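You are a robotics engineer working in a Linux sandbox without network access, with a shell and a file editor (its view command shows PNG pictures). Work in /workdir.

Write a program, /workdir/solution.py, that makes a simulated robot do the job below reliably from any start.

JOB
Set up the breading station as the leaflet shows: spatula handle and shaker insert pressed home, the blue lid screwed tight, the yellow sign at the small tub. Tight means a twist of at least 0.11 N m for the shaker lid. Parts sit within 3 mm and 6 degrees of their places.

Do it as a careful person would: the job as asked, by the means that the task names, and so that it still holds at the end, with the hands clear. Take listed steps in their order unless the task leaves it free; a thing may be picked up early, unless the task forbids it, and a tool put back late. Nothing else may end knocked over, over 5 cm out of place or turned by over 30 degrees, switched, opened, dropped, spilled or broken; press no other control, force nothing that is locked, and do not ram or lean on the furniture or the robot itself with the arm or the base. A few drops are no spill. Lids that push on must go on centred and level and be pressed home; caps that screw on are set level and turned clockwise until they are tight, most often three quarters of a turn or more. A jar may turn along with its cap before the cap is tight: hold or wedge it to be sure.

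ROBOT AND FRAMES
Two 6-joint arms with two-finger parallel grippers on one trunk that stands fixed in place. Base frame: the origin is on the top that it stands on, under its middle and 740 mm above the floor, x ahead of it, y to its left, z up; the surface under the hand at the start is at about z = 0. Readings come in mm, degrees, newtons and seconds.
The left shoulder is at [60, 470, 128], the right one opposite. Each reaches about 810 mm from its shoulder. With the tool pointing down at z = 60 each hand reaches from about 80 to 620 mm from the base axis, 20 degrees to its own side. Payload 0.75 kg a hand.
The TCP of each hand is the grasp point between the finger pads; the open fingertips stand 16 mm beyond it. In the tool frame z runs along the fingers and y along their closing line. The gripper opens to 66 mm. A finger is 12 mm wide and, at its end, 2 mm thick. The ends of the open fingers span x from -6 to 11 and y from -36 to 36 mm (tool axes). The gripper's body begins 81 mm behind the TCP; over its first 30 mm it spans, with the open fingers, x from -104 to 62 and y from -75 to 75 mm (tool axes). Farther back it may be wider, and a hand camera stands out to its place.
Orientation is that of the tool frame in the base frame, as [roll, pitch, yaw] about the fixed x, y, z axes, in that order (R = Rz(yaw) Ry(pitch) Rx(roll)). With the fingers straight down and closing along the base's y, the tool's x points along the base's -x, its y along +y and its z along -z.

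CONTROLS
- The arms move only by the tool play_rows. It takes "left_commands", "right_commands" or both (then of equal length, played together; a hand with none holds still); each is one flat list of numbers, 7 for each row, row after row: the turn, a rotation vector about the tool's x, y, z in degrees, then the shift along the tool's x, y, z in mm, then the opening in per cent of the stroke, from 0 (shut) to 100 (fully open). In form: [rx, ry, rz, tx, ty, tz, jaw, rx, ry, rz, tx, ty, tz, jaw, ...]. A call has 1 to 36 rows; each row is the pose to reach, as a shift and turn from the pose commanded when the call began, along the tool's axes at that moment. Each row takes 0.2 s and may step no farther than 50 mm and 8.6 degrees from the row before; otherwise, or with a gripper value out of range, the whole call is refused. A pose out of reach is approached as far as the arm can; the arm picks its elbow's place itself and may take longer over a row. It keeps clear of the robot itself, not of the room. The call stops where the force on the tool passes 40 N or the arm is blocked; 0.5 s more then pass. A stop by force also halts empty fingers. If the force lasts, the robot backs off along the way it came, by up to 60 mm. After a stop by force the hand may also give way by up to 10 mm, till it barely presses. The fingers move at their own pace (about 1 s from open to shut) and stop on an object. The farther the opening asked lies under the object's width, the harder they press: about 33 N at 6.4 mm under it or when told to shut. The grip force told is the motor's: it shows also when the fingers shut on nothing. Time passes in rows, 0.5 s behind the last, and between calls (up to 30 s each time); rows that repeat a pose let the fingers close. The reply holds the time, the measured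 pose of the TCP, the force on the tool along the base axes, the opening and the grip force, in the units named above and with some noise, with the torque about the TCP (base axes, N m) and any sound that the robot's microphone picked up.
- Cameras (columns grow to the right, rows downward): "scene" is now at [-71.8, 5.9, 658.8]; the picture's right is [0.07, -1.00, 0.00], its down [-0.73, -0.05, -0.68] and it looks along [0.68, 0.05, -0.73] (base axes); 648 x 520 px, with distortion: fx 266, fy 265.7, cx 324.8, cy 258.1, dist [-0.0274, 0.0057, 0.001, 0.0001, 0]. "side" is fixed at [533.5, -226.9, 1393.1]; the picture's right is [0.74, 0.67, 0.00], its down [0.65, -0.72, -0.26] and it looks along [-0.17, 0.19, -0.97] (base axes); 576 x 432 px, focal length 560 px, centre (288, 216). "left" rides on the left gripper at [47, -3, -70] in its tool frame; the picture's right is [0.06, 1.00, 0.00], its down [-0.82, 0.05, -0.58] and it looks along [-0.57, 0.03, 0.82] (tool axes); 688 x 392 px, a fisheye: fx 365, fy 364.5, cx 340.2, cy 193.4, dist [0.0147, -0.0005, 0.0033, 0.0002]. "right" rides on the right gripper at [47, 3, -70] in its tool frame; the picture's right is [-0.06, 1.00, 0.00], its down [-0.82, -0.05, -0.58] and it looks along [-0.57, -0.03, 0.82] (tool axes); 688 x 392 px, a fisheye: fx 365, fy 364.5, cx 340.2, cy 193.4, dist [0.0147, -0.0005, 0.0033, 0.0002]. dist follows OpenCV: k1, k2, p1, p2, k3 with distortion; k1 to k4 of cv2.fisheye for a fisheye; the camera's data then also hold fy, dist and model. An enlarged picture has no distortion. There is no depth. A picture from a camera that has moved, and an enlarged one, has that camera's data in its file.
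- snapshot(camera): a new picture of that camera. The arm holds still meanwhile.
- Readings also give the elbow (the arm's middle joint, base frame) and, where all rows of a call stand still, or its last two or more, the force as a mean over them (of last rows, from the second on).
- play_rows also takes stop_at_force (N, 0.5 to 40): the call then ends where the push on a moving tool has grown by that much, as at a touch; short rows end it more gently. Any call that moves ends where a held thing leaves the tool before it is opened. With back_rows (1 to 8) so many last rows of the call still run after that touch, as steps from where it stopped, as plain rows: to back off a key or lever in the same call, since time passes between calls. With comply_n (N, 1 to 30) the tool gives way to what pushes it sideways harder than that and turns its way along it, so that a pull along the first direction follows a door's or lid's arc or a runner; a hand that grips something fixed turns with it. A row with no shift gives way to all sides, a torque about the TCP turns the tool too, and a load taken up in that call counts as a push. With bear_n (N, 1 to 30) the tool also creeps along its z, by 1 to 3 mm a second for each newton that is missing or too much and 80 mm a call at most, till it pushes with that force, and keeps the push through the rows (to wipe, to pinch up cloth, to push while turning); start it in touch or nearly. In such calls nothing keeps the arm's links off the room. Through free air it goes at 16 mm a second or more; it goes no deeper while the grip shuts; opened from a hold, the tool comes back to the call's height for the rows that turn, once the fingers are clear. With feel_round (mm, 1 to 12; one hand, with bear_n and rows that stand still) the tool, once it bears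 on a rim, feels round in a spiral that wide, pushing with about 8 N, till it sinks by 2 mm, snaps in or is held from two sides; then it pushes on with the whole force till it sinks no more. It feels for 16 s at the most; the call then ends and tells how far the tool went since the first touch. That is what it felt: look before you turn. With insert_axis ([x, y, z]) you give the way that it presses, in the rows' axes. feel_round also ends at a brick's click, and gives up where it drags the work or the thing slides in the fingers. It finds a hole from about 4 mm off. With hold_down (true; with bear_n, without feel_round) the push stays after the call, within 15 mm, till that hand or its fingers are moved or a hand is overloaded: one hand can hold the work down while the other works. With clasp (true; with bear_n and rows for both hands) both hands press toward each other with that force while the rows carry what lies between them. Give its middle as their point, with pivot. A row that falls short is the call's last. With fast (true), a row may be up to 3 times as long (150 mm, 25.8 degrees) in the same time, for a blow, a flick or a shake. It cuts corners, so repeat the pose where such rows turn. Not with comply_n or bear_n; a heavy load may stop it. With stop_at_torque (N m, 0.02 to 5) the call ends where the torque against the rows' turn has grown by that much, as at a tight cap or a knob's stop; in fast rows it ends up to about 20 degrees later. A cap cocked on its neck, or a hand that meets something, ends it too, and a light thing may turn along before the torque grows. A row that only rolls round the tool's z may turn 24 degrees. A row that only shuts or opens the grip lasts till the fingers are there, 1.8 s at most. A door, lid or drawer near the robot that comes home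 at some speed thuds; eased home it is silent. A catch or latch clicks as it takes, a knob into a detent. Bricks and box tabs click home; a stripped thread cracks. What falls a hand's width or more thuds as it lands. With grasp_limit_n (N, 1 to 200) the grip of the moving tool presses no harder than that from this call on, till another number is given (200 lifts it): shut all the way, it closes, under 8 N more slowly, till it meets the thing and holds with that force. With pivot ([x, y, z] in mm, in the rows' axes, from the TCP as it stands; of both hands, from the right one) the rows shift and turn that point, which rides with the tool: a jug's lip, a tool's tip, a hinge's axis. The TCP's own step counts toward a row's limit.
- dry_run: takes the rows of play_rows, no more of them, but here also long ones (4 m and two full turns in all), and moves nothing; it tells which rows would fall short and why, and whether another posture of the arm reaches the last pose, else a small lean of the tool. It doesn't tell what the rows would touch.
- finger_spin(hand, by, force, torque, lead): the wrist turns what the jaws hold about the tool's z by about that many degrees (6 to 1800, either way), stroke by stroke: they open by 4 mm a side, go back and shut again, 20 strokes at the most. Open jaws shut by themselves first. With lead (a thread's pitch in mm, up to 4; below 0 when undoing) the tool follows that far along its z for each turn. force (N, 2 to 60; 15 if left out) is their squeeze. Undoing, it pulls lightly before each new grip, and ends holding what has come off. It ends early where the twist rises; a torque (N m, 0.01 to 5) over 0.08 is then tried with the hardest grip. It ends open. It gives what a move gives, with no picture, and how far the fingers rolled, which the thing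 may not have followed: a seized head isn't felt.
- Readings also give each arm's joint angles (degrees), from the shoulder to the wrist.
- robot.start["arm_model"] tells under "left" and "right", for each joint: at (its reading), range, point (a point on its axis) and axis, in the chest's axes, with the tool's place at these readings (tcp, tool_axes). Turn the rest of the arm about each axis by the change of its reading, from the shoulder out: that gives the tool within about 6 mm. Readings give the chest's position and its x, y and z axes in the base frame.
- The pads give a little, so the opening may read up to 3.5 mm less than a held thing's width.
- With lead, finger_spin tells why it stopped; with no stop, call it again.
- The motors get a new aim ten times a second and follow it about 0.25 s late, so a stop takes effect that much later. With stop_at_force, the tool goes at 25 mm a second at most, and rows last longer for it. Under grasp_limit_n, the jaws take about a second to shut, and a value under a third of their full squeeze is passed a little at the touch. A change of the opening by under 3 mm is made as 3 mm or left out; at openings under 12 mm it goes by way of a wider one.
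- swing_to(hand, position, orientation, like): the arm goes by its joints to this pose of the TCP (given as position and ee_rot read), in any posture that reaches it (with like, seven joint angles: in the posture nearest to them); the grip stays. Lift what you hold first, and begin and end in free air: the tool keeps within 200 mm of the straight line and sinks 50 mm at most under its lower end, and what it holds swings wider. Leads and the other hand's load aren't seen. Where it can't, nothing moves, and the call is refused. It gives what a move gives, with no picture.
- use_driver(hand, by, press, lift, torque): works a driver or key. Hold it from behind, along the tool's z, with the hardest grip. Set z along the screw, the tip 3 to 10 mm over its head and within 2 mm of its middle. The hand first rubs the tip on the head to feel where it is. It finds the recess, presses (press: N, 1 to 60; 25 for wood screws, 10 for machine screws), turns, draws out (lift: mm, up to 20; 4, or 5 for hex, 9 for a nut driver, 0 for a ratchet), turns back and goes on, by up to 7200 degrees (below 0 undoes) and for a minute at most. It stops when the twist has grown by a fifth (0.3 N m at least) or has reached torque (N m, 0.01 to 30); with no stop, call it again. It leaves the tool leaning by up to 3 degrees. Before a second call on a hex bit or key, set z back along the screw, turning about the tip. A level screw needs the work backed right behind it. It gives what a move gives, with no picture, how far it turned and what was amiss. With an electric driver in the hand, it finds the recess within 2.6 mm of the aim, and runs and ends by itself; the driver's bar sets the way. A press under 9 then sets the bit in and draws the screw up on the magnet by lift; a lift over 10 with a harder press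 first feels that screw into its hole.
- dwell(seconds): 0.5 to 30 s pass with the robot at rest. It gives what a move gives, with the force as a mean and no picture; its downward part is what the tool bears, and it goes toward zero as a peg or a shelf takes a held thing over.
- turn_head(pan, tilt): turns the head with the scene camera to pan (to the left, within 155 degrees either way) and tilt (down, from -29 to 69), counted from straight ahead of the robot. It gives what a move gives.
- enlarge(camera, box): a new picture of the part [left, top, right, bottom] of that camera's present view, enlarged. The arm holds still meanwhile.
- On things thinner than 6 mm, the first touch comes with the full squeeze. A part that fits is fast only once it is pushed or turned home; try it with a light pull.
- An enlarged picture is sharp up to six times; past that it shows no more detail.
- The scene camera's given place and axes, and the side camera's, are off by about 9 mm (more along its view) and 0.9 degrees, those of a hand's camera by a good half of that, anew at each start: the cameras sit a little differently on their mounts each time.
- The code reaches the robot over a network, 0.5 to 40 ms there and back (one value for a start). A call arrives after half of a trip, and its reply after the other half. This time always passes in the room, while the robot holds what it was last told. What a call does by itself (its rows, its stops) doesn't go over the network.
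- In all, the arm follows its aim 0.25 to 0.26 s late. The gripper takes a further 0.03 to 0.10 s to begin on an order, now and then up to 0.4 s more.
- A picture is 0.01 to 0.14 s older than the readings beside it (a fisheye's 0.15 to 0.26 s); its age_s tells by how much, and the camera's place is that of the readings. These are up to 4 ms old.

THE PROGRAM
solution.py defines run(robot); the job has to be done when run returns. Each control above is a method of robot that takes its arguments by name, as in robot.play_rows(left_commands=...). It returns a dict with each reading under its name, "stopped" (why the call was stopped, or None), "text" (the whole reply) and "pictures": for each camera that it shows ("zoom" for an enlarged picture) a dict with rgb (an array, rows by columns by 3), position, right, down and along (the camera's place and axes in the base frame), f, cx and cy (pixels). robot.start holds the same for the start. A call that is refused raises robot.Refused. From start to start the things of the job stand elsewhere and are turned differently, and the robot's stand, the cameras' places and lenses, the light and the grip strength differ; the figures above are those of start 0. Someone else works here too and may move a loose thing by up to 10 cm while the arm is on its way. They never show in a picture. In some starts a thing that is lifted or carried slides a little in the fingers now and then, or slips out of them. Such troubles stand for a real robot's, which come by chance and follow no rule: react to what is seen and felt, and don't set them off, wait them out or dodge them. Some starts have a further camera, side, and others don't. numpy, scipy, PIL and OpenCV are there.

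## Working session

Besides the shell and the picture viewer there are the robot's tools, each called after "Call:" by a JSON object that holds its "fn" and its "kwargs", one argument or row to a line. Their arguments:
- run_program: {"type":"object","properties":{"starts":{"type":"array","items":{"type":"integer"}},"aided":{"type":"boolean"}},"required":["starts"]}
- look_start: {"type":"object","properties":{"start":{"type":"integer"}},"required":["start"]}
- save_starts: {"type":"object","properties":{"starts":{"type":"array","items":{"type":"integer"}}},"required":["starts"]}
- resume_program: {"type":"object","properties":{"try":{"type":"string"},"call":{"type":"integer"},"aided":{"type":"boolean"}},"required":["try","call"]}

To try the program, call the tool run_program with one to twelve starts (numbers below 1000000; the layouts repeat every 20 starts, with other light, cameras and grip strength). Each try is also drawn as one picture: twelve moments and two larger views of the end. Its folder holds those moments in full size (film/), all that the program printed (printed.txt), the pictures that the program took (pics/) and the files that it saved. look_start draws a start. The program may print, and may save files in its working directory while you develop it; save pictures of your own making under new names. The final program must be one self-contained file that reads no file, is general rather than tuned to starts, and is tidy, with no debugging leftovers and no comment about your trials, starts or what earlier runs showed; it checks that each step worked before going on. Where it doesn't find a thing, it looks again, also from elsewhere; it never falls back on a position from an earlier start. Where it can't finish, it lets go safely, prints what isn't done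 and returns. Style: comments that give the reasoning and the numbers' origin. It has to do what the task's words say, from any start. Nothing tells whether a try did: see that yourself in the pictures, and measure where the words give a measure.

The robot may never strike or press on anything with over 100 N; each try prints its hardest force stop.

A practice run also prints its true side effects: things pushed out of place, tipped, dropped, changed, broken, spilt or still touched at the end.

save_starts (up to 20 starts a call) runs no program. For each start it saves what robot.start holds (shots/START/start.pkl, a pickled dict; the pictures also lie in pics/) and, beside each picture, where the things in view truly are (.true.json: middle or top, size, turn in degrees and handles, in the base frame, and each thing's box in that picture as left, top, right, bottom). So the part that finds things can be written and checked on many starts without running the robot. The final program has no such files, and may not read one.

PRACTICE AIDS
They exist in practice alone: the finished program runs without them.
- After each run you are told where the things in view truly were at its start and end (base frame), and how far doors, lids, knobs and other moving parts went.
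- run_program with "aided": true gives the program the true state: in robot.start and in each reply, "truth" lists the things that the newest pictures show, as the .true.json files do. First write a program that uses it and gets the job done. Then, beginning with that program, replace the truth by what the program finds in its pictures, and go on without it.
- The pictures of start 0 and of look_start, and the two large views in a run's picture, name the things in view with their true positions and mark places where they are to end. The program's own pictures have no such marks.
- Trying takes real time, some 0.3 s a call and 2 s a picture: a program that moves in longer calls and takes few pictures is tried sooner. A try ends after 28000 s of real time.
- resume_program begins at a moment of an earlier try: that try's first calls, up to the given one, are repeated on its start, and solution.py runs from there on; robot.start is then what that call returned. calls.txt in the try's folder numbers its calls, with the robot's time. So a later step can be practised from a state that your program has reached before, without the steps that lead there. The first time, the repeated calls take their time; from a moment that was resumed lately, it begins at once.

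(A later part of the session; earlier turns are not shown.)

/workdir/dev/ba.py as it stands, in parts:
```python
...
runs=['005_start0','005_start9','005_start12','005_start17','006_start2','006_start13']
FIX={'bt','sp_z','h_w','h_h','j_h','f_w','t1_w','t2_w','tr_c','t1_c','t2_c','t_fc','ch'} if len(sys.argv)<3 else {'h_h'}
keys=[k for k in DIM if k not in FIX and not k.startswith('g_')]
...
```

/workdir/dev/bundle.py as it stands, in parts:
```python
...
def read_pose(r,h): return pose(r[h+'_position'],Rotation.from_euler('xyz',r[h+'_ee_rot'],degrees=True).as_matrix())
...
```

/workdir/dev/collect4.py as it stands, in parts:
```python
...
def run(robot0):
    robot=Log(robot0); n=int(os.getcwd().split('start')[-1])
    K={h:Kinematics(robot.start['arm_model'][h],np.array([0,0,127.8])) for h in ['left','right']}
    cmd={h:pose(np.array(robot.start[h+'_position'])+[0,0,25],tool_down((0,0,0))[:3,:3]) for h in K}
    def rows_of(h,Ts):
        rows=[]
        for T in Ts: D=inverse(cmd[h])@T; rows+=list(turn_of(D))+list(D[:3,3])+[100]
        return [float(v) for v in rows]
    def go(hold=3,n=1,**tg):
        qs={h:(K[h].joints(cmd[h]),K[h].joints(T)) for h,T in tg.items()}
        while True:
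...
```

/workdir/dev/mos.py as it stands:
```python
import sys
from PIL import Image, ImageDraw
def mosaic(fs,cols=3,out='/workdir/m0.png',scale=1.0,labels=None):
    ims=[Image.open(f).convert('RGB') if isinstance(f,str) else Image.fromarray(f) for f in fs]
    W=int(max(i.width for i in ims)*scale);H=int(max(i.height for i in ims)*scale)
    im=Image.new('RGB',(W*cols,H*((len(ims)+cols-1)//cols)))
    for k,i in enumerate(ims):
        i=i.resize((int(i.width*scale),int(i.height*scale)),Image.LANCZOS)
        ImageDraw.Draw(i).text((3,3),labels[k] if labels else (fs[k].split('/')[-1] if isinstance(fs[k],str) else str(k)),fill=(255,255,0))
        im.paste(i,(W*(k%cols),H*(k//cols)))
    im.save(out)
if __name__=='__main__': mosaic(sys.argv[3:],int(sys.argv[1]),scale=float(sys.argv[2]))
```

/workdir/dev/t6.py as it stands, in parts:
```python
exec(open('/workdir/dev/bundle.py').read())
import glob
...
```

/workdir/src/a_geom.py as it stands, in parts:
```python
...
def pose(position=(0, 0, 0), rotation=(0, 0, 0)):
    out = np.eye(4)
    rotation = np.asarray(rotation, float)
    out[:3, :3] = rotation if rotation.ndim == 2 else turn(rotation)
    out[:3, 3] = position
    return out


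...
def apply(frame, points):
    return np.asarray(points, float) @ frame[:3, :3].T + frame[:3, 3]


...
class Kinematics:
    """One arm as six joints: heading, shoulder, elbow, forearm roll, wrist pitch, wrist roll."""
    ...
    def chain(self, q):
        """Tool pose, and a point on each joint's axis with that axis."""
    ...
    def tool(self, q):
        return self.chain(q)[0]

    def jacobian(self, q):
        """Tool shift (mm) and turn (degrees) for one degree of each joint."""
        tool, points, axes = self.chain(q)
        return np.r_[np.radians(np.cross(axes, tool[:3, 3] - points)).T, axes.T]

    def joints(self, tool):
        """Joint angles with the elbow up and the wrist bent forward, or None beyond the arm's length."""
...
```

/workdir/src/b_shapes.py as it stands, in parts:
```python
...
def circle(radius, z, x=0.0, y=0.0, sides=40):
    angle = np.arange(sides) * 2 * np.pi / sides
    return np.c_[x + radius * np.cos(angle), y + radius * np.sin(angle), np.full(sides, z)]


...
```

Call:
{"fn": "run_program", "kwargs": {
  "starts": [0,1,2,3,4,7,9,11,12,15,17,18],
  "aided": true
}}

```text
start 0: the program ran to its end; ended at 121 s after 92 calls; force stops 0; side effects: none; picture: runs/008_start0/film.png
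truly, at the start (base frame, mm): breading board middle [373.0, 67.0, 27.0], turned -90.0 degrees; small breading tub middle [269.0, 415.0, 26.0], turned -77.0 degrees; mayo sign middle [287.0, 296.0, 25.0], turned -77.0 degrees; large breading tub middle [432.0, 443.0, 29.0], turned -77.0 degrees; crumbs sign middle [365.0, 314.0, 25.0], turned -77.0 degrees; crumb sifter middle [439.0, -214.0, 33.0], turned -75.0 degrees; spatula head middle [364.0, -344.0, 42.0], turned -75.0 degrees; herb shaker middle [317.0, -225.0, 50.0], turned -75.0 degrees; spatula handle middle [484.0, -321.0, 89.0], turned -75.0 degrees; shaker insert middle [238.0, -251.0, 10.0], turned -75.0 degrees; shaker lid middle [269.0, -346.0, 17.0], turned -75.0 degrees; utensil tray middle [368.0, -279.0, 22.0], turned -75.0 degrees; breading station leaflet middle [623.0, 67.0, 133.0], turned -90.0 degrees; tub tray middle [367.0, 392.0, 7.0], turned -77.0 degrees
truly, at the end (base frame, mm): breading board middle [373.0, 67.0, 27.0], turned -90.0 degrees; small breading tub middle [269.0, 415.0, 26.0], turned -77.0 degrees; mayo sign middle [287.0, 296.0, 25.0], turned -77.0 degrees; large breading tub middle [432.0, 443.0, 29.0], turned -77.0 degrees; crumbs sign middle [365.0, 314.0, 25.0], turned -77.0 degrees; crumb sifter middle [439.0, -214.0, 33.0], turned -75.0 degrees; spatula head middle [364.0, -344.0, 42.0], turned -75.0 degrees; herb shaker middle [317.0, -225.0, 50.0], turned -75.0 degrees; spatula handle middle [484.0, -321.0, 89.0], turned -75.0 degrees; shaker insert middle [238.0, -251.0, 10.0], turned -75.0 degrees; shaker lid middle [269.0, -346.0, 17.0], turned -75.0 degrees; breading station leaflet middle [623.0, 67.0, 133.0], turned -90.0 degrees; utensil tray middle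 [368.0, -279.0, 22.0], turned -75.0 degrees; tub tray middle [367.0, 392.0, 7.0], turned -77.0 degrees

start 1: the program ran to its end; ended at 91 s after 92 calls; force stops 0; side effects: none; picture: runs/008_start1/film.png
truly, at the start (base frame, mm): breading board middle [373.0, 67.0, 27.0], turned -90.0 degrees; small breading tub middle [271.0, 406.0, 26.0], turned -76.0 degrees; mayo sign middle [290.0, 288.0, 25.0], turned -76.0 degrees; large breading tub middle [433.0, 436.0, 29.0], turned -76.0 degrees; crumbs sign middle [368.0, 307.0, 25.0], turned -76.0 degrees; crumb sifter middle [411.0, -214.0, 33.0], turned -73.0 degrees; spatula head middle [343.0, -348.0, 42.0], turned -73.0 degrees; herb shaker middle [291.0, -231.0, 50.0], turned -73.0 degrees; spatula handle middle [462.0, -319.0, 89.0], turned -73.0 degrees; shaker insert middle [213.0, -260.0, 10.0], turned -73.0 degrees; shaker lid middle [248.0, -354.0, 17.0], turned -73.0 degrees; utensil tray middle [343.0, -283.0, 22.0], turned -73.0 degrees; breading station leaflet middle [623.0, 67.0, 133.0], turned -90.0 degrees; tub tray middle [369.0, 384.0, 7.0], turned -76.0 degrees
truly, at the end (base frame, mm): breading board middle [373.0, 67.0, 27.0], turned -90.0 degrees; small breading tub middle [271.0, 406.0, 26.0], turned -76.0 degrees; mayo sign middle [290.0, 288.0, 25.0], turned -76.0 degrees; large breading tub middle [433.0, 436.0, 29.0], turned -76.0 degrees; crumbs sign middle [368.0, 307.0, 25.0], turned -76.0 degrees; crumb sifter middle [411.0, -214.0, 33.0], turned -73.0 degrees; spatula head middle [343.0, -348.0, 42.0], turned -73.0 degrees; herb shaker middle [291.0, -231.0, 50.0], turned -73.0 degrees; spatula handle middle [462.0, -319.0, 89.0],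 turned -73.0 degrees; shaker insert middle [213.0, -260.0, 10.0], turned -73.0 degrees; shaker lid middle [248.0, -354.0, 17.0], turned -73.0 degrees; breading station leaflet middle [623.0, 67.0, 133.0], turned -90.0 degrees; tub tray middle [369.0, 384.0, 7.0], turned -76.0 degrees; utensil tray middle [343.0, -283.0, 22.0], turned -73.0 degrees

start 2: the program ran to its end; ended at 120 s after 92 calls; force stops 0; side effects: none; picture: runs/008_start2/film.png
truly, at the start (base frame, mm): breading board middle [373.0, 67.0, 27.0], turned -90.0 degrees; small breading tub middle [271.0, 441.0, 26.0], turned -79.0 degrees; mayo sign middle [284.0, 321.0, 25.0], turned -79.0 degrees; large breading tub middle [435.0, 463.0, 29.0], turned -79.0 degrees; crumbs sign middle [362.0, 336.0, 25.0], turned -79.0 degrees; crumb sifter middle [443.0, -199.0, 33.0], turned -81.0 degrees; spatula head middle [357.0, -322.0, 42.0], turned -81.0 degrees; herb shaker middle [321.0, -199.0, 50.0], turned -81.0 degrees; spatula handle middle [479.0, -310.0, 89.0], turned -81.0 degrees; shaker insert middle [240.0, -217.0, 10.0], turned -81.0 degrees; shaker lid middle [262.0, -315.0, 17.0], turned -81.0 degrees; utensil tray middle [366.0, -257.0, 22.0], turned -81.0 degrees; breading station leaflet middle [623.0, 67.0, 133.0], turned -90.0 degrees; tub tray middle [368.0, 414.0, 7.0], turned -79.0 degrees
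truly, at the end (base frame, mm): breading board middle [373.0, 67.0, 27.0], turned -90.0 degrees; small breading tub middle [271.0, 441.0, 26.0], turned -79.0 degrees; mayo sign middle [284.0, 321.0, 25.0], turned -79.0 degrees; large breading tub middle [435.0, 463.0, 29.0], turned -79.0 degrees; crumbs sign middle [362.0, 336.0, 25.0], turned -79.0 degrees; crumb sifter middle [443.0, -199.0, 33.0], turned -81.0 degrees; spatula head middle [357.0, -322.0, 42.0], turned -81.0 degrees; herb shaker middle [321.0, -199.0, 50.0], turned -81.0 degrees; spatula handle middle [479.0, -310.0, 89.0], turned -81.0 degrees; shaker insert middle [240.0, -217.0, 10.0], turned -81.0 degrees; shaker lid middle [262.0, -315.0, 17.0], turned -81.0 degrees; utensil tray middle [366.0, -257.0, 22.0], turned -81.0 degrees; breading station leaflet middle [623.0, 67.0, 133.0], turned -90.0 degrees; tub tray middle [368.0, 414.0, 7.0], turned -79.0 degrees

start 3: the program ran to its end; ended at 94 s after 92 calls; force stops 0; side effects: none; picture: runs/008_start3/film.png
truly, at the start (base frame, mm): breading board middle [323.0, 117.0, 27.0], turned -90.0 degrees; small breading tub middle [250.0, 534.0, 26.0], turned -95.0 degrees; mayo sign middle [230.0, 415.0, 25.0], turned -95.0 degrees; large breading tub middle [414.0, 510.0, 29.0], turned -95.0 degrees; crumbs sign middle [310.0, 409.0, 25.0], turned -95.0 degrees; crumb sifter middle [392.0, -149.0, 33.0], turned -81.0 degrees; spatula head middle [305.0, -271.0, 42.0], turned -81.0 degrees; herb shaker middle [270.0, -148.0, 50.0], turned -81.0 degrees; spatula handle middle [427.0, -259.0, 89.0], turned -81.0 degrees; shaker insert middle [189.0, -166.0, 10.0], turned -81.0 degrees; shaker lid middle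 [211.0, -264.0, 17.0], turned -81.0 degrees; breading station leaflet middle [573.0, 117.0, 133.0], turned -90.0 degrees; utensil tray middle [315.0, -207.0, 22.0], turned -81.0 degrees; tub tray middle [336.0, 482.0, 7.0], turned -95.0 degrees
truly, at the end (base frame, mm): breading board middle [323.0, 117.0, 27.0], turned -90.0 degrees; small breading tub middle [250.0, 534.0, 26.0], turned -95.0 degrees; mayo sign middle [230.0, 415.0, 25.0], turned -95.0 degrees; large breading tub middle [414.0, 510.0, 29.0], turned -95.0 degrees; crumbs sign middle [310.0, 409.0, 25.0], turned -95.0 degrees; crumb sifter middle [392.0, -149.0, 33.0], turned -81.0 degrees; spatula head middle [305.0, -271.0, 42.0], turned -81.0 degrees; herb shaker middle [270.0, -148.0, 50.0], turned -81.0 degrees; spatula handle middle [427.0, -259.0, 89.0], turned -81.0 degrees; shaker insert middle [189.0, -166.0, 10.0], turned -81.0 degrees; shaker lid middle [211.0, -264.0, 17.0], turned -81.0 degrees; breading station leaflet middle [573.0, 117.0, 133.0], turned -90.0 degrees; utensil tray middle [315.0, -207.0, 22.0], turned -81.0 degrees; tub tray middle [336.0, 482.0, 7.0], turned -95.0 degrees

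start 4: the program ran to its end; ended at 22 s after 25 calls; force stops 0; side effects: none; picture: runs/008_start4/film.png
truly, at the start (base frame, mm): breading board middle [373.0, 67.0, 27.0], turned -90.0 degrees; small breading tub middle [305.0, 472.0, 26.0], turned -91.0 degrees; mayo sign middle [293.0, 352.0, 25.0], turned -91.0 degrees; large breading tub middle [470.0, 458.0, 29.0], turned -91.0 degrees; crumbs sign middle [373.0, 350.0, 25.0], turned -91.0 degrees; crumb sifter middle [435.0, -218.0, 33.0], turned -87.0 degrees; spatula head middle [336.0, -330.0, 42.0], turned -87.0 degrees; herb shaker middle [314.0, -204.0, 50.0], turned -87.0 degrees; spatula handle middle [458.0, -332.0, 89.0], turned -87.0 degrees; shaker insert middle [231.0, -214.0, 10.0], turned -87.0 degrees; shaker lid middle [243.0, -313.0, 17.0], turned -87.0 degrees; utensil tray middle [352.0, -267.0, 22.0], turned -87.0 degrees; breading station leaflet middle [623.0, 67.0, 133.0], turned -90.0 degrees; tub tray middle [394.0, 425.0, 7.0], turned -91.0 degrees
truly, at the end (base frame, mm): breading board middle [373.0, 67.0, 27.0], turned -90.0 degrees; small breading tub middle [305.0, 472.0, 26.0], turned -91.0 degrees; mayo sign middle [293.0, 352.0, 25.0], turned -91.0 degrees; large breading tub middle [470.0, 458.0, 29.0], turned -91.0 degrees; crumbs sign middle [373.0, 350.0, 25.0], turned -91.0 degrees; crumb sifter middle [435.0, -218.0, 33.0], turned -87.0 degrees; spatula head middle [336.0, -330.0, 42.0], turned -87.0 degrees; herb shaker middle [314.0, -204.0, 50.0], turned -87.0 degrees; spatula handle middle [458.0, -332.0, 89.0], turned -87.0 degrees; shaker insert middle [231.0, -214.0, 10.0], turned -87.0 degrees; shaker lid middle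 [243.0, -313.0, 17.0], turned -87.0 degrees; breading station leaflet middle [623.0, 67.0, 133.0], turned -90.0 degrees; utensil tray middle [352.0, -267.0, 22.0], turned -87.0 degrees
100 -90 0 left hand would fall short: row 8, 9, 10, 11, 12 (row 8: the arm would meet the robot's body; short by 11.0 mm and 0.0 degrees; no clear posture reaches the last pose from here; it does with the tool turned by [0.0, 30.0, 0.0] degrees about the base axes)
100 0 0 left hand would fall short: row 8, 9, 10, 11, 12 (row 8: the arm would meet the robot's body; short by 11.0 mm and 0.0 degrees; no clear posture reaches the last pose from here; it does with the tool turned by [0.0, 30.0, 0.0] degrees about the base axes)
250 -90 0 left hand would fall short: row 1, 2, 8, 9, 10, 11, 12 (row 1: the arm is stretched; short by 18.0 mm and 3.0 degrees; no clear posture reaches the last pose from here)
250 0 0 left hand would fall short: row 1, 2, 8, 9, 10, 11, 12 (row 1: the arm is stretched; short by 18.0 mm and 2.0 degrees; no clear posture reaches the last pose from here)
150 -90 50 left hand would fall short: row 10, 11, 12 (row 10: the arm would meet the robot's body; short by 16.0 mm and 0.0 degrees; no clear posture reaches the last pose from here; it does with the tool turned by [0.0, 19.0, -23.0] degrees about the base axes)
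pair 35 every row is in reach
pair 45 every row is in reach
pair 55 every row is in reach
80 [329.7, 87.7, 220.8] [327.6, -84.4, 221.8] None
50 [329.8, 57.1, 219.9] [327.9, -54.2, 219.9] None
35 [330.6, 41.7, 219.5] [329.2, -38.6, 219.1] None
25 [331.5, 29.7, 219.5] [328.6, -28.3, 218.1] None

start 7: the program ran to its end; ended at 8 s after 8 calls; force stops 0; side effects: none; picture: runs/008_start7/film.png
truly, at the start (base frame, mm): breading board middle [373.0, 67.0, 27.0], turned -90.0 degrees; small breading tub middle [283.0, 436.0, 26.0], turned -67.0 degrees; mayo sign middle [320.0, 321.0, 25.0], turned -67.0 degrees; large breading tub middle [439.0, 490.0, 29.0], turned -67.0 degrees; crumbs sign middle [394.0, 352.0, 25.0], turned -67.0 degrees; crumb sifter middle [443.0, -212.0, 33.0], turned -82.0 degrees; spatula head middle [353.0, -332.0, 42.0], turned -82.0 degrees; herb shaker middle [321.0, -208.0, 50.0], turned -82.0 degrees; spatula handle middle [475.0, -324.0, 89.0], turned -82.0 degrees; shaker insert middle [240.0, -224.0, 10.0], turned -82.0 degrees; shaker lid middle [259.0, -323.0, 17.0], turned -82.0 degrees; breading station leaflet middle [630.0, 76.0, 133.0], turned -89.0 degrees; utensil tray middle [364.0, -268.0, 22.0], turned -82.0 degrees; tub tray middle [383.0, 429.0, 7.0], turned -67.0 degrees
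truly, at the end (base frame, mm): breading board middle [373.0, 67.0, 27.0], turned -90.0 degrees; small breading tub middle [283.0, 436.0, 26.0], turned -67.0 degrees; mayo sign middle [320.0, 321.0, 25.0], turned -67.0 degrees; large breading tub middle [439.0, 490.0, 29.0], turned -67.0 degrees; crumbs sign middle [394.0, 352.0, 25.0], turned -67.0 degrees; crumb sifter middle [443.0, -212.0, 33.0], turned -82.0 degrees; spatula head middle [353.0, -332.0, 42.0], turned -82.0 degrees; herb shaker middle [321.0, -208.0, 50.0], turned -82.0 degrees; spatula handle middle [475.0, -324.0, 89.0], turned -82.0 degrees; shaker insert middle [240.0, -224.0, 10.0], turned -82.0 degrees; shaker lid middle [259.0, -323.0, 17.0], turned -82.0 degrees; tub tray middle [383.0, 429.0, 7.0], turned -67.0 degrees

start 9: the program ran to its end; ended at 6 s after 9 calls; force stops 0; side effects: none; picture: runs/008_start9/film.png
truly, at the start (base frame, mm): breading board middle [373.0, -33.0, 27.0], turned -90.0 degrees; small breading tub middle [242.0, 334.0, 26.0], turned -75.0 degrees; mayo sign middle [264.0, 216.0, 25.0], turned -75.0 degrees; large breading tub middle [404.0, 369.0, 29.0], turned -75.0 degrees; crumbs sign middle [341.0, 237.0, 25.0], turned -75.0 degrees; crumb sifter middle [432.0, -290.0, 33.0], turned -83.0 degrees; spatula head middle [340.0, -409.0, 42.0], turned -83.0 degrees; herb shaker middle [310.0, -284.0, 50.0], turned -83.0 degrees; spatula handle middle [462.0, -402.0, 89.0], turned -83.0 degrees; shaker insert middle [228.0, -299.0, 10.0], turned -83.0 degrees; shaker lid middle [246.0, -398.0, 17.0], turned -83.0 degrees; tub tray middle [341.0, 315.0, 7.0], turned -75.0 degrees; utensil tray middle [353.0, -345.0,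 22.0], turned -83.0 degrees
truly, at the end (base frame, mm): breading board middle [373.0, -33.0, 27.0], turned -90.0 degrees; small breading tub middle [242.0, 334.0, 26.0], turned -75.0 degrees; mayo sign middle [264.0, 216.0, 25.0], turned -75.0 degrees; large breading tub middle [404.0, 369.0, 29.0], turned -75.0 degrees; crumbs sign middle [341.0, 237.0, 25.0], turned -75.0 degrees; crumb sifter middle [432.0, -290.0, 33.0], turned -83.0 degrees; spatula head middle [340.0, -409.0, 42.0], turned -83.0 degrees; herb shaker middle [310.0, -284.0, 50.0], turned -83.0 degrees; spatula handle middle [462.0, -402.0, 89.0], turned -83.0 degrees; shaker insert middle [228.0, -299.0, 10.0], turned -83.0 degrees; shaker lid middle [246.0, -398.0, 17.0], turned -83.0 degrees; utensil tray middle [353.0, -345.0, 22.0], turned -83.0 degrees; tub tray middle [341.0, 315.0, 7.0], turned -75.0 degrees

start 11: the program crashed; ended at 0 s after 1 calls; force stops 0; side effects: none; picture: runs/008_start11/film.png
truly, at the start (base frame, mm): breading board middle [373.0, -33.0, 27.0], turned -90.0 degrees; small breading tub middle [244.0, 320.0, 26.0], turned -77.0 degrees; mayo sign middle [262.0, 201.0, 25.0], turned -77.0 degrees; large breading tub middle [407.0, 348.0, 29.0], turned -77.0 degrees; crumbs sign middle [340.0, 220.0, 25.0], turned -77.0 degrees; crumb sifter middle [423.0, -297.0, 33.0], turned -79.0 degrees; spatula head middle [339.0, -422.0, 42.0], turned -79.0 degrees; herb shaker middle [301.0, -300.0, 50.0], turned -79.0 degrees; spatula handle middle [461.0, -407.0, 89.0], turned -79.0 degrees; shaker insert middle [220.0, -320.0, 10.0], turned -79.0 degrees; shaker lid middle [245.0, -417.0, 17.0], turned -79.0 degrees; utensil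 tray middle [348.0, -357.0, 22.0], turned -79.0 degrees; breading station leaflet middle [629.0, -28.0, 133.0], turned -91.0 degrees; tub tray middle [342.0, 297.0, 7.0], turned -77.0 degrees
truly, at the end (base frame, mm): breading board middle [373.0, -33.0, 27.0], turned -90.0 degrees; small breading tub middle [244.0, 320.0, 26.0], turned -77.0 degrees; mayo sign middle [262.0, 201.0, 25.0], turned -77.0 degrees; large breading tub middle [407.0, 348.0, 29.0], turned -77.0 degrees; crumbs sign middle [340.0, 220.0, 25.0], turned -77.0 degrees; crumb sifter middle [423.0, -297.0, 33.0], turned -79.0 degrees; spatula head middle [339.0, -422.0, 42.0], turned -79.0 degrees; herb shaker middle [301.0, -300.0, 50.0], turned -79.0 degrees; spatula handle middle [461.0, -407.0, 89.0], turned -79.0 degrees; shaker insert middle [220.0, -320.0, 10.0], turned -79.0 degrees; shaker lid middle [245.0, -417.0, 17.0], turned -79.0 degrees; utensil tray middle [348.0, -357.0, 22.0], turned -79.0 degrees; breading station leaflet middle [629.0, -28.0, 133.0], turned -91.0 degrees; tub tray middle [342.0, 297.0, 7.0], turned -77.0 degrees
Traceback (most recent call last):
  File "solution.py", line 166, in run
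    for h in K: robot.swing_to(hand=h,position=list(cmd[h][:3,3]),orientation=[180,0,180])
                ~~~~~~~~~~~~~~^^^^^^^^^^^^^^^^^^^^^^^^^^^^^^^^^^^^^^^^^^^^^^^^^^^^^^^^^^^^
  File "solution.py", line 140, in g
    r=f(**k); s.log.append((name,k,r)); return r
Refused: it found no way there; nothing moved

start 12: the program ran to its end; ended at 8 s after 8 calls; force stops 0; side effects: none; picture: runs/008_start12/film.png
truly, at the start (base frame, mm): breading board middle [373.0, 117.0, 27.0], turned -90.0 degrees; small breading tub middle [250.0, 494.0, 26.0], turned -78.0 degrees; mayo sign middle [265.0, 375.0, 25.0], turned -78.0 degrees; large breading tub middle [414.0, 518.0, 29.0], turned -78.0 degrees; crumbs sign middle [343.0, 391.0, 25.0], turned -78.0 degrees; crumb sifter middle [438.0, -160.0, 33.0], turned -71.0 degrees; spatula head middle [374.0, -296.0, 42.0], turned -71.0 degrees; herb shaker middle [318.0, -181.0, 50.0], turned -71.0 degrees; spatula handle middle [492.0, -263.0, 89.0], turned -71.0 degrees; shaker insert middle [241.0, -213.0, 10.0], turned -71.0 degrees; shaker lid middle [280.0, -305.0, 17.0], turned -71.0 degrees; utensil tray middle [373.0, -231.0, 22.0], turned -71.0 degrees; breading station leaflet middle [623.0, 117.0, 133.0], turned -90.0 degrees; tub tray middle [347.0, 468.0, 7.0], turned -78.0 degrees
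truly, at the end (base frame, mm): breading board middle [373.0, 117.0, 27.0], turned -90.0 degrees; small breading tub middle [250.0, 494.0, 26.0], turned -78.0 degrees; mayo sign middle [265.0, 375.0, 25.0], turned -78.0 degrees; large breading tub middle [414.0, 518.0, 29.0], turned -78.0 degrees; crumbs sign middle [343.0, 391.0, 25.0], turned -78.0 degrees; crumb sifter middle [438.0, -160.0, 33.0], turned -71.0 degrees; spatula head middle [374.0, -296.0, 42.0], turned -71.0 degrees; herb shaker middle [318.0, -181.0, 50.0], turned -71.0 degrees; spatula handle middle [492.0, -263.0, 89.0], turned -71.0 degrees; shaker insert middle [241.0, -213.0, 10.0], turned -71.0 degrees; shaker lid middle [280.0, -305.0, 17.0], turned -71.0 degrees; tub tray middle [347.0, 468.0, 7.0], turned -78.0 degrees

start 15: the program ran to its end; ended at 9 s after 9 calls; force stops 0; side effects: none; picture: runs/008_start15/film.png
truly, at the start (base frame, mm): breading board middle [373.0, 17.0, 27.0], turned -90.0 degrees; small breading tub middle [266.0, 373.0, 26.0], turned -66.0 degrees; mayo sign middle [306.0, 259.0, 25.0], turned -66.0 degrees; large breading tub middle [421.0, 431.0, 29.0], turned -66.0 degrees; crumbs sign middle [379.0, 292.0, 25.0], turned -66.0 degrees; crumb sifter middle [433.0, -271.0, 33.0], turned -75.0 degrees; spatula head middle [360.0, -402.0, 42.0], turned -75.0 degrees; herb shaker middle [312.0, -283.0, 50.0], turned -75.0 degrees; spatula handle middle [480.0, -378.0, 89.0], turned -75.0 degrees; shaker insert middle [233.0, -310.0, 10.0], turned -75.0 degrees; shaker lid middle [265.0, -405.0, 17.0], turned -75.0 degrees; utensil tray middle [363.0, -337.0, 22.0], turned -75.0 degrees; breading station leaflet middle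 [619.0, 48.0, 133.0], turned -88.0 degrees; tub tray middle [367.0, 369.0, 7.0], turned -66.0 degrees
truly, at the end (base frame, mm): breading board middle [373.0, 17.0, 27.0], turned -90.0 degrees; small breading tub middle [266.0, 373.0, 26.0], turned -66.0 degrees; mayo sign middle [306.0, 259.0, 25.0], turned -66.0 degrees; large breading tub middle [421.0, 431.0, 29.0], turned -66.0 degrees; crumbs sign middle [379.0, 292.0, 25.0], turned -66.0 degrees; crumb sifter middle [433.0, -271.0, 33.0], turned -75.0 degrees; spatula head middle [360.0, -402.0, 42.0], turned -75.0 degrees; herb shaker middle [312.0, -283.0, 50.0], turned -75.0 degrees; spatula handle middle [480.0, -378.0, 89.0], turned -75.0 degrees; shaker insert middle [233.0, -310.0, 10.0], turned -75.0 degrees; shaker lid middle [265.0, -405.0, 17.0], turned -75.0 degrees; tub tray middle [367.0, 369.0, 7.0], turned -66.0 degrees; utensil tray middle [363.0, -337.0, 22.0], turned -75.0 degrees

start 17: the program ran to its end; ended at 8 s after 8 calls; force stops 0; side effects: none; picture: runs/008_start17/film.png
truly, at the start (base frame, mm): breading board middle [336.0, 67.0, 27.0], turned -179.0 degrees; small breading tub middle [286.0, 468.0, 26.0], turned -87.0 degrees; mayo sign middle [283.0, 347.0, 25.0], turned -87.0 degrees; large breading tub middle [451.0, 467.0, 29.0], turned -87.0 degrees; crumbs sign middle [363.0, 352.0, 25.0], turned -87.0 degrees; crumb sifter middle [434.0, -173.0, 33.0], turned -76.0 degrees; spatula head middle [357.0, -302.0, 42.0], turned -76.0 degrees; herb shaker middle [312.0, -182.0, 50.0], turned -76.0 degrees; spatula handle middle [477.0, -281.0, 89.0], turned -76.0 degrees; shaker insert middle [233.0, -206.0, 10.0], turned -76.0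 degrees; shaker lid middle [262.0, -302.0, 17.0], turned -76.0 degrees; utensil tray middle [362.0, -237.0, 22.0], turned -76.0 degrees; breading station leaflet middle [623.0, 67.0, 133.0], turned -90.0 degrees; tub tray middle [378.0, 428.0, 7.0], turned -87.0 degrees
truly, at the end (base frame, mm): breading board middle [336.0, 67.0, 27.0], turned -179.0 degrees; small breading tub middle [286.0, 468.0, 26.0], turned -87.0 degrees; mayo sign middle [283.0, 347.0, 25.0], turned -87.0 degrees; large breading tub middle [451.0, 467.0, 29.0], turned -87.0 degrees; crumbs sign middle [363.0, 352.0, 25.0], turned -87.0 degrees; crumb sifter middle [434.0, -173.0, 33.0], turned -76.0 degrees; spatula head middle [357.0, -302.0, 42.0], turned -76.0 degrees; herb shaker middle [312.0, -182.0, 50.0], turned -76.0 degrees; spatula handle middle [477.0, -281.0, 89.0], turned -76.0 degrees; shaker insert middle [233.0, -206.0, 10.0], turned -76.0 degrees; shaker lid middle [262.0, -302.0, 17.0], turned -76.0 degrees; tub tray middle [378.0, 428.0, 7.0], turned -87.0 degrees

start 18: the program ran to its end; ended at 8 s after 8 calls; force stops 0; side effects: none; picture: runs/008_start18/film.png
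truly, at the start (base frame, mm): breading board middle [373.0, 117.0, 27.0], turned -90.0 degrees; small breading tub middle [247.0, 488.0, 26.0], turned -78.0 degrees; mayo sign middle [262.0, 368.0, 25.0], turned -78.0 degrees; large breading tub middle [411.0, 512.0, 29.0], turned -78.0 degrees; crumbs sign middle [340.0, 385.0, 25.0], turned -78.0 degrees; crumb sifter middle [439.0, -138.0, 33.0], turned -79.0 degrees; spatula head middle [357.0, -263.0, 42.0], turned -79.0 degrees; herb shaker middle [318.0, -142.0, 50.0], turned -79.0 degrees; spatula handle middle [478.0, -248.0, 89.0], turned -79.0 degrees; shaker insert middle [237.0, -162.0, 10.0], turned -79.0 degrees; shaker lid middle [262.0, -259.0, 17.0], turned -79.0 degrees; utensil tray middle [365.0, -199.0, 22.0], turned -79.0 degrees; breading station leaflet middle [624.0, 105.0, 133.0], turned -90.0 degrees; tub tray middle [344.0, 462.0, 7.0], turned -78.0 degrees
truly, at the end (base frame, mm): breading board middle [373.0, 117.0, 27.0], turned -90.0 degrees; small breading tub middle [247.0, 488.0, 26.0], turned -78.0 degrees; mayo sign middle [262.0, 368.0, 25.0], turned -78.0 degrees; large breading tub middle [411.0, 512.0, 29.0], turned -78.0 degrees; crumbs sign middle [340.0, 385.0, 25.0], turned -78.0 degrees; crumb sifter middle [439.0, -138.0, 33.0], turned -79.0 degrees; spatula head middle [357.0, -263.0, 42.0], turned -79.0 degrees; herb shaker middle [318.0, -142.0, 50.0], turned -79.0 degrees; spatula handle middle [478.0, -248.0, 89.0], turned -79.0 degrees; shaker insert middle [237.0, -162.0, 10.0], turned -79.0 degrees; shaker lid middle [262.0, -259.0, 17.0], turned -79.0 degrees; tub tray middle [344.0, 462.0, 7.0], turned -78.0 degrees
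```

```bash
cd /workdir
cat > dev/t7.py <<'EOF'
exec(open('/workdir/dev/bundle.py').read())
import matplotlib; matplotlib.use('Agg'); import matplotlib.pyplot as plt
fig,ax=plt.subplots(4,6,figsize=(20,12))
for n in range(4):
    L=pickle.load(open(f'/workdir/runs/008_start{n}/log.pkl','rb')); h=['left','right'][n//2]
    K=Kinematics(L[0][2]['arm_model'][h],np.array([0,0,127.8]))
    R=[r for k,kw,r in L if 'cmd' in r][2:]
    c=np.array([K.joints(r['cmd'][h]) for r in R]); q=np.array([K.joints(read_pose(r,h)) for r in R])
    for j in range(6):
        ax[n,j].plot(c[:56,j]-c[0,j],q[:56,j]-c[0,j],'.-'); ax[n,j].plot(c[55:,j]-c[0,j],q[55:,j]-c[0,j],'r.'); ax[n,j].grid(); ax[n,j].axline((0,0),slope=1,c='k',lw=.5)
plt.tight_layout(); plt.savefig('m0.png',dpi=90)
EOF
python3 dev/t7.py
```

```text
Traceback (most recent call last):
  File "/workdir/dev/t7.py", line 2, in <module>
    import matplotlib; matplotlib.use('Agg'); import matplotlib.pyplot as plt
    ^^^^^^^^^^^^^^^^^
ModuleNotFoundError: No module named 'matplotlib'
```

View /workdir/m0.png

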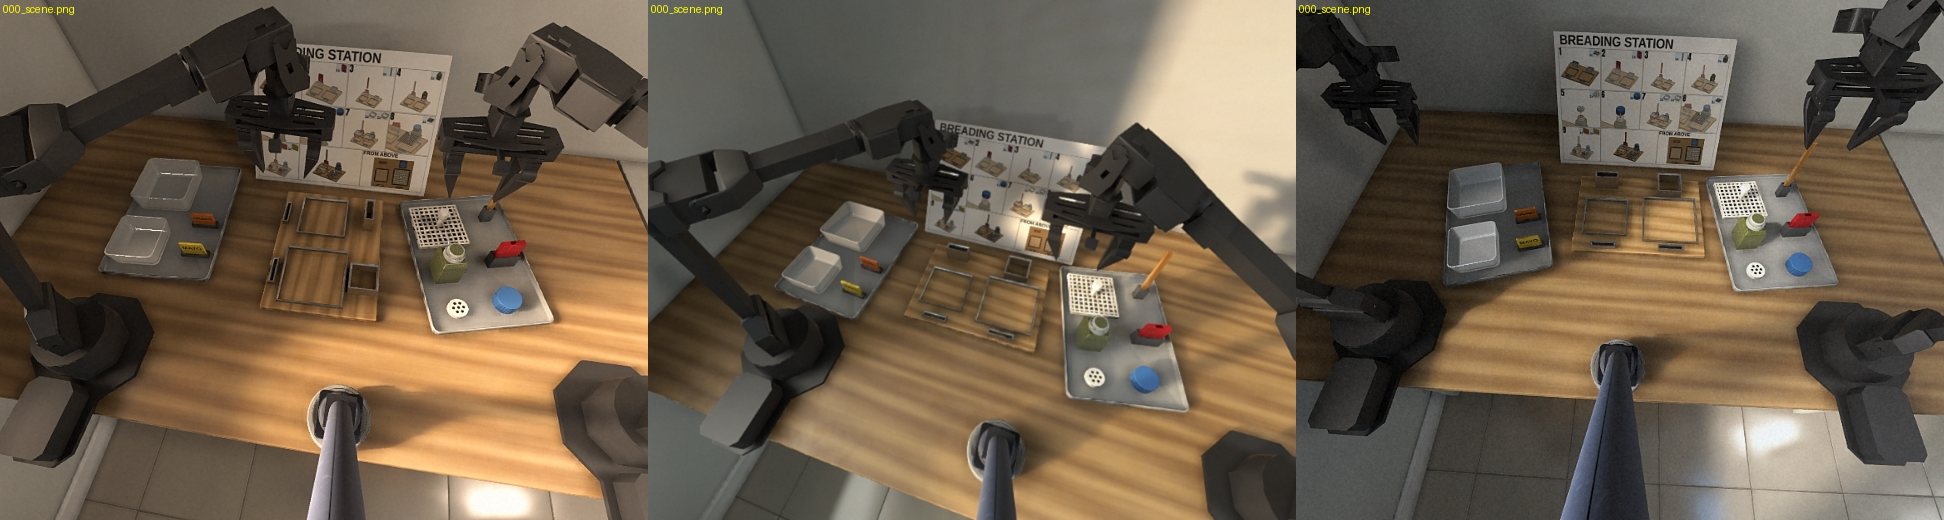

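```bash
cd /workdir; cat > dev/t7.py <<'EOF'
exec(open('/workdir/dev/bundle.py').read())
im=np.full((1200,1800,3),255,np.uint8)
for n in range(4):
    L=pickle.load(open(f'/workdir/runs/008_start{n}/log.pkl','rb')); h=['left','right'][n//2]
    K=Kinematics(L[0][2]['arm_model'][h],np.array([0,0,127.8]))
    R=[r for k,kw,r in L if 'cmd' in r][2:]
    c=np.array([K.joints(r['cmd'][h]) for r in R]); q=np.array([K.joints(read_pose(r,h)) for r in R])
    for j in range(6):
        sc=[70,55,55,110,110,60][j]
        P=lambda a,b:(int(300*j+150+a*sc),int(300*n+150-b*sc))
        for g in np.arange(-2,2.1,.5):
            if abs(g*sc)<145: cv2.line(im,P(-140/sc,g),P(140/sc,g),(0,0,0) if g==0 else (220,220,220))
        for k in range(len(c)):
            p=P(c[k,j]-c[0,j],q[k,j]-c[k,j])
            cv2.circle(im,p,2,(200,0,0) if k<56 else (0,0,255),-1)
            if 0<k<56: cv2.line(im,p,pp,(200,0,0))
            pp=p
cv2.imwrite('m0.png',im)
EOF
python3 dev/t7.py
```

```text
(no output)
```

View /workdir/m0.png

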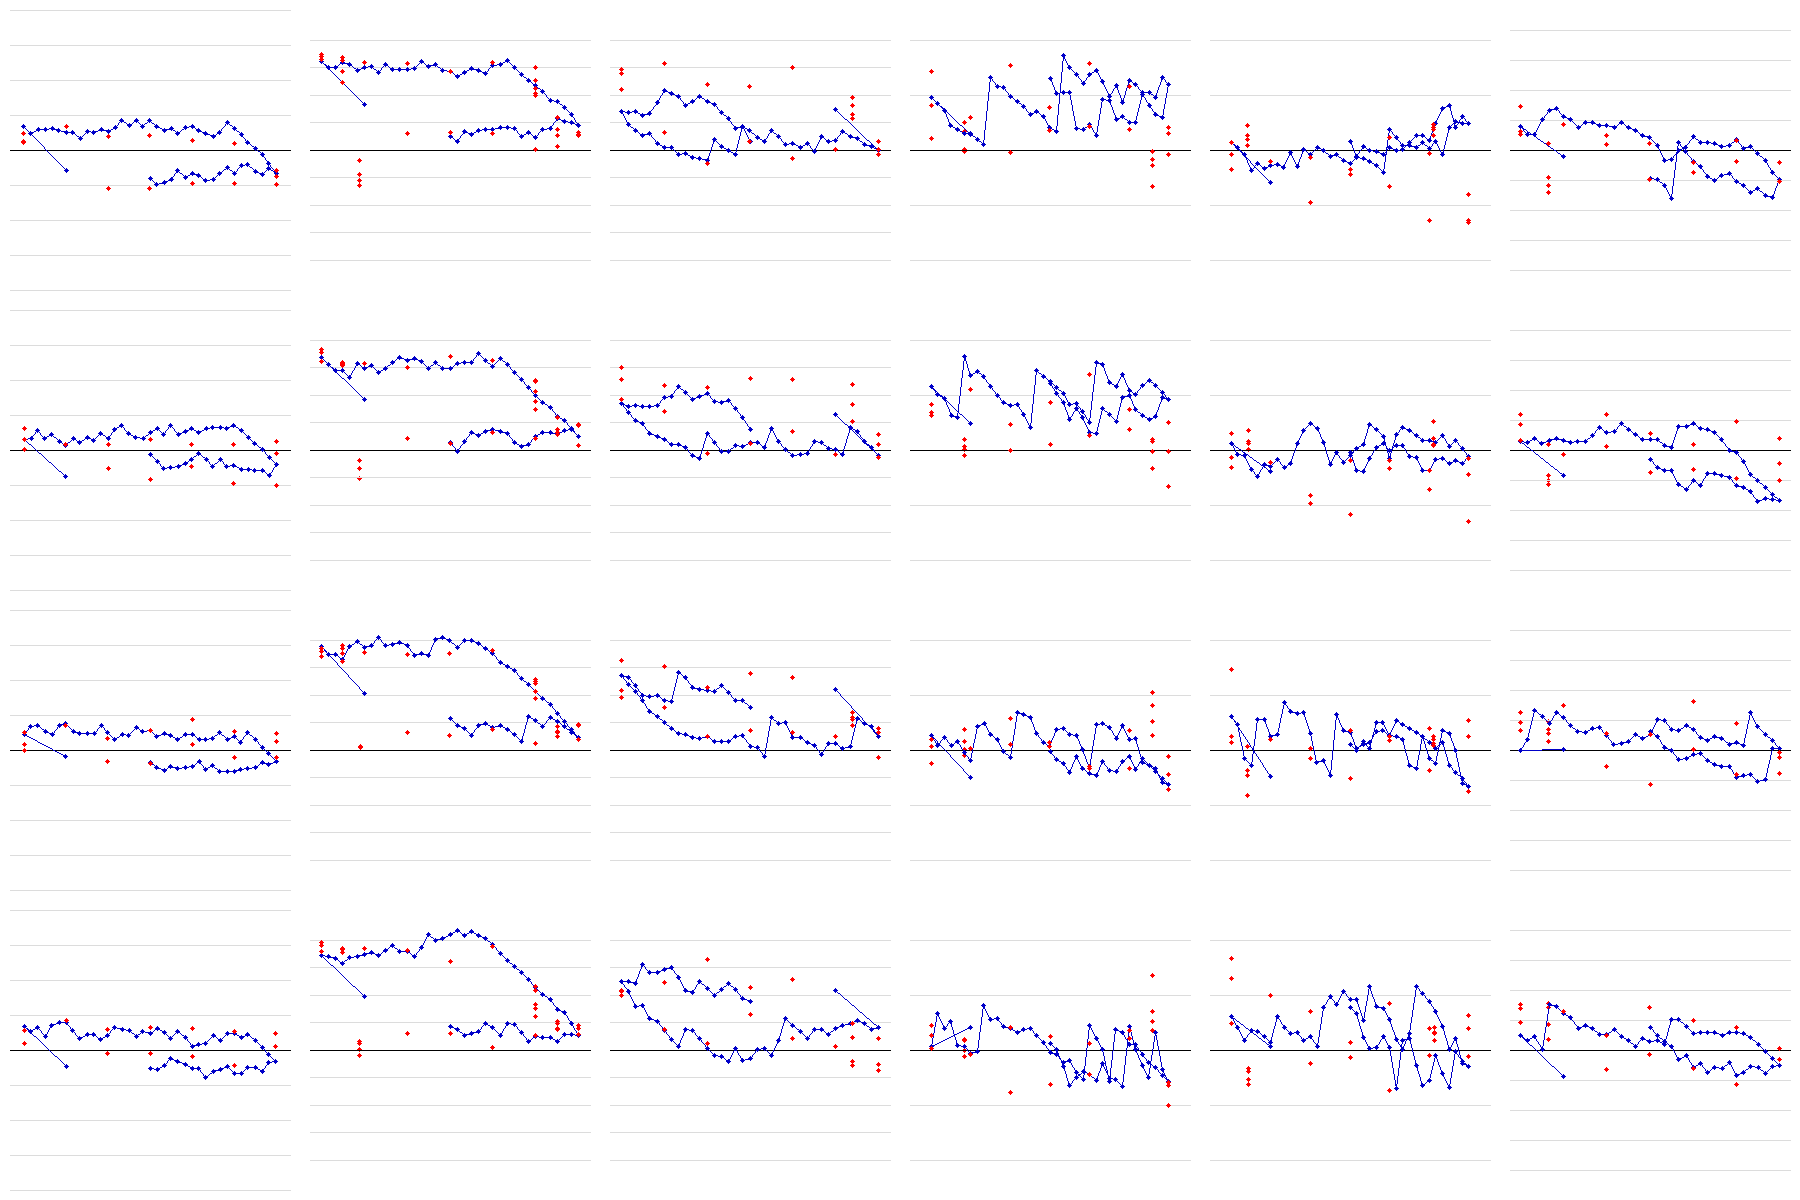

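```bash
cd /workdir; cat > dev/t8.py <<'EOF'
exec(open('/workdir/dev/bundle.py').read())
import glob
def gravity(k,q):
    T,p,a=k.chain(q); ms=[((p[1]+p[2])/2,2),((p[2]+p[3])/2,4),(apply(T,[-8,0,-110]),6)]
    return np.array([[np.cross(c-p[j],-Z*1e-3)@a[j]*(j<n) for c,n in ms] for j in range(6)])
rows=[]
for run in ['005_start0','005_start9','005_start12','005_start17','006_start2','006_start13','008_start0','008_start1','008_start2','008_start3']:
    L=pickle.load(open(f'/workdir/runs/{run}/log.pkl','rb')); K={h:Kinematics(L[0][2]['arm_model'][h],np.array([0,0,127.8])) for h in('left','right')}
    cmd={}; pq={}
    for n,kw,r in L:
        if n=='swing_to': cmd[kw['hand']]=pose(kw['position'],Rotation.from_euler('xyz',kw['orientation'],degrees=True).as_matrix())
        if n=='play_rows':
            for h in K:
                if h+'_commands' in kw and h in cmd:
                    if any('reach' in k and h in k for k in r) or r['stopped']: del cmd[h]; continue
                    v=kw[h+'_commands'][-7:]; cmd[h]=cmd[h]@pose(v[3:6],v[:3]); c=K[h].joints(cmd[h]); q=K[h].joints(read_pose(r,h))
                    if c is None or q is None or q[2]<30 or q[4]<20: continue
                    J=K[h].jacobian(q); tau=J[:3].T@np.array(r[h+'_force'])*1e-3*180/np.pi+J[3:].T@np.array(r[h+'_wrist_torque'])
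                    rows.append((run,h,q-c,tau,gravity(K[h],q),q-pq.get(h,q),q)); pq[h]=q
pickle.dump(rows,open('/workdir/dev/lag.pkl','wb'))
for j in range(6):
    A=np.array([np.r_[r[3][j],r[4][j]] for r in rows]); y=np.array([r[2][j] for r in rows])
    x=np.linalg.solve(A.T@A+1e-3*np.eye(4),A.T@y); res=y-A@x
    print(j,x,'res',res.std().round(3),'of',y.std().round(3),[ (res[[r[0]==u and r[1]=='left' for r in rows]].mean().round(2)) for u in sorted({r[0] for r in rows})])
    big=[r for r in rows if abs(r[5][j])>.6]
    A2=np.array([np.r_[r[4][j]@[1,1,1],np.sign(r[5][j]),np.sign(r[5][j])*abs(r[4][j]@[1,1,1])] for r in big]); y2=np.array([r[2][j] for r in big]); x2=np.linalg.solve(A2.T@A2+1e-3*np.eye(3),A2.T@y2)
    print('    edge',x2,(y2-A2@x2).std().round(3),len(big))
EOF
python3 dev/t8.py
```

```text
0 [0.18 0.   0.   0.  ] res 0.205 of 0.261 [np.float64(0.1), np.float64(-0.08), np.float64(-0.06), np.float64(-0.02), np.float64(0.01), np.float64(0.03), np.float64(-0.07), np.float64(-0.05), np.float64(-0.05), np.float64(-0.06)]
    edge [ 0.   -0.19  0.  ] 0.183 357
1 [ -0.06  11.26 -11.18   7.47] res 0.592 of 0.635 [np.float64(-0.15), np.float64(-0.27), np.float64(-0.19), np.float64(-0.08), np.float64(0.01), np.float64(-0.06), np.float64(0.11), np.float64(0.11), np.float64(0.12), np.float64(0.11)]
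    edge [ 1.24 -0.18 -0.57] 0.226 426
2 [ 0.16  0.   -0.32  2.03] res 0.295 of 0.524 [np.float64(0.06), np.float64(0.29), np.float64(-0.03), np.float64(-0.09), np.float64(-0.08), np.float64(0.05), np.float64(-0.06), np.float64(-0.07), np.float64(-0.08), np.float64(-0.09)]
    edge [ 1.38 -0.58  0.24] 0.339 449
3 [-0.11  0.   -0.    6.06] res 0.185 of 0.271 [np.float64(-0.04), np.float64(0.05), np.float64(0.02), np.float64(-0.03), np.float64(-0.04), np.float64(-0.08), np.float64(-0.01), np.float64(0.02), np.float64(-0.02), np.float64(-0.01)]
    edge [ 3.24 -0.1  -1.01] 0.168 326
4 [-0.03  0.    0.    3.07] res 0.229 of 0.252 [np.float64(-0.02), np.float64(-0.16), np.float64(0.01), np.float64(0.01), np.float64(0.05), np.float64(-0.04), np.float64(-0.03), np.float64(-0.05), np.float64(-0.05), np.float64(-0.07)]
    edge [ 4.14 -0.09  0.8 ] 0.25 413
5 [ 2.51  0.    0.   -4.2 ] res 0.234 of 0.379 [np.float64(0.07), np.float64(-0.06), np.float64(-0.06), np.float64(0.13), np.float64(0.02), np.float64(0.0), np.float64(-0.07), np.float64(-0.1), np.float64(-0.07), np.float64(-0.04)]
    edge [-3.94 -0.29 -3.52] 0.243 409
```

```bash
cd /workdir; export OMP_NUM_THREADS=1 OPENBLAS_NUM_THREADS=1
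python3 - <<'EOF'
import json
D=json.load(open('dev/dim.json')); D.update(j_r3=13.2,j_c=1.1,j_r2=16.1,j_h=90.5,j_z2=72.); json.dump(D,open('dev/dim.json','w'))
EOF
sed -i "s/else {'h_h'}/else {'h_h'}/" dev/ba.py; python3 dev/ba.py "[1,.7,.7,.5,.5]" all | tail -2;  python3 dev/crop.py shaker "[0,0,75]" 70 1 8
```

```text
0.5 0.06 {'board': 0.69, 'sifter': 0.63, 'shaker': 0.56, 'lid': 0.69, 'utensil ': 0.55, 'insert': 0.63, 'head': 0.6, 'handle': 0.69, 'large tu': 0.59, 'small tu': 0.65, 'tub tray': 0.62, 'yellow s': 0.72, 'orange s': 0.74}
bt=11.9 sp_x=-85.2 sp_y=84.0 sp_w=58.0 sp_d=20.9 sp_z=53.9 sh_x=74.3 sh_y=83.8 sh_w=59.9 sh_z=35.6 sm_x=-82.1 sm_y=-18.3 sm_w=107.2 fr_z=19.3 lg_x=74.3 lg_y=-18.4 lg_w=132.2 s1_x=-82.1 s2_x=74.2 s_y=-101.7 s_w=58.8 s_d=13.6 s_z=23.8 wall=4.5 swall=3.9 fwall=4.4 ch=2.2 tr_w=241.0 tr_d=331.0 tr_z=12.7 tr_c=12.2 hs_x=62.1 hs_y=-21.2 hs_w=58.1 hs_d=19.0 hs_z=40.0 ha_x=70.3 ha_y=100.0 ha_w=23.9 ha_d=15.9 ha_z=43.5 ss_x=75.0 ss_y1=-100.2 ss_y2=-20.0 ss_w=60.2 ss_d=14.6 ss_z=13.9 h_d=10.9 h_sw=14.9 h_sd=6.4 h_z=55.0? h_w=47.6 j_w=49.5 j_z=63.1 j_w2=40.0 j_z2=71.8 j_r1=19.7 j_z3=82.6 j_c=1.1 j_r2=16.0 j_r3=12.9 j_h=90.5 i_r=19.5 i_h=10.4 i_hr=2.7 i_hp=10.0? l_r=24.6 l_h=24.0 f_w=112.7 f_z=8.6 f_i=104.0 f_r1=5.1 f_r2=11.2 f_z1=38.3 f_z2=41.4 f_z3=53.8 f_r3=7.9 t1_b=95.9 t1_w=105.0 t1_c=11.6 t1_f=81.3 t2_b=121.1 t2_w=130.1 t2_c=12.2 t2_f=104.3 t_wall=2.7 t_fz=2.5 t_bz=6.0 t_fc=9.4? i_c=0.8 l_c=0.1
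```

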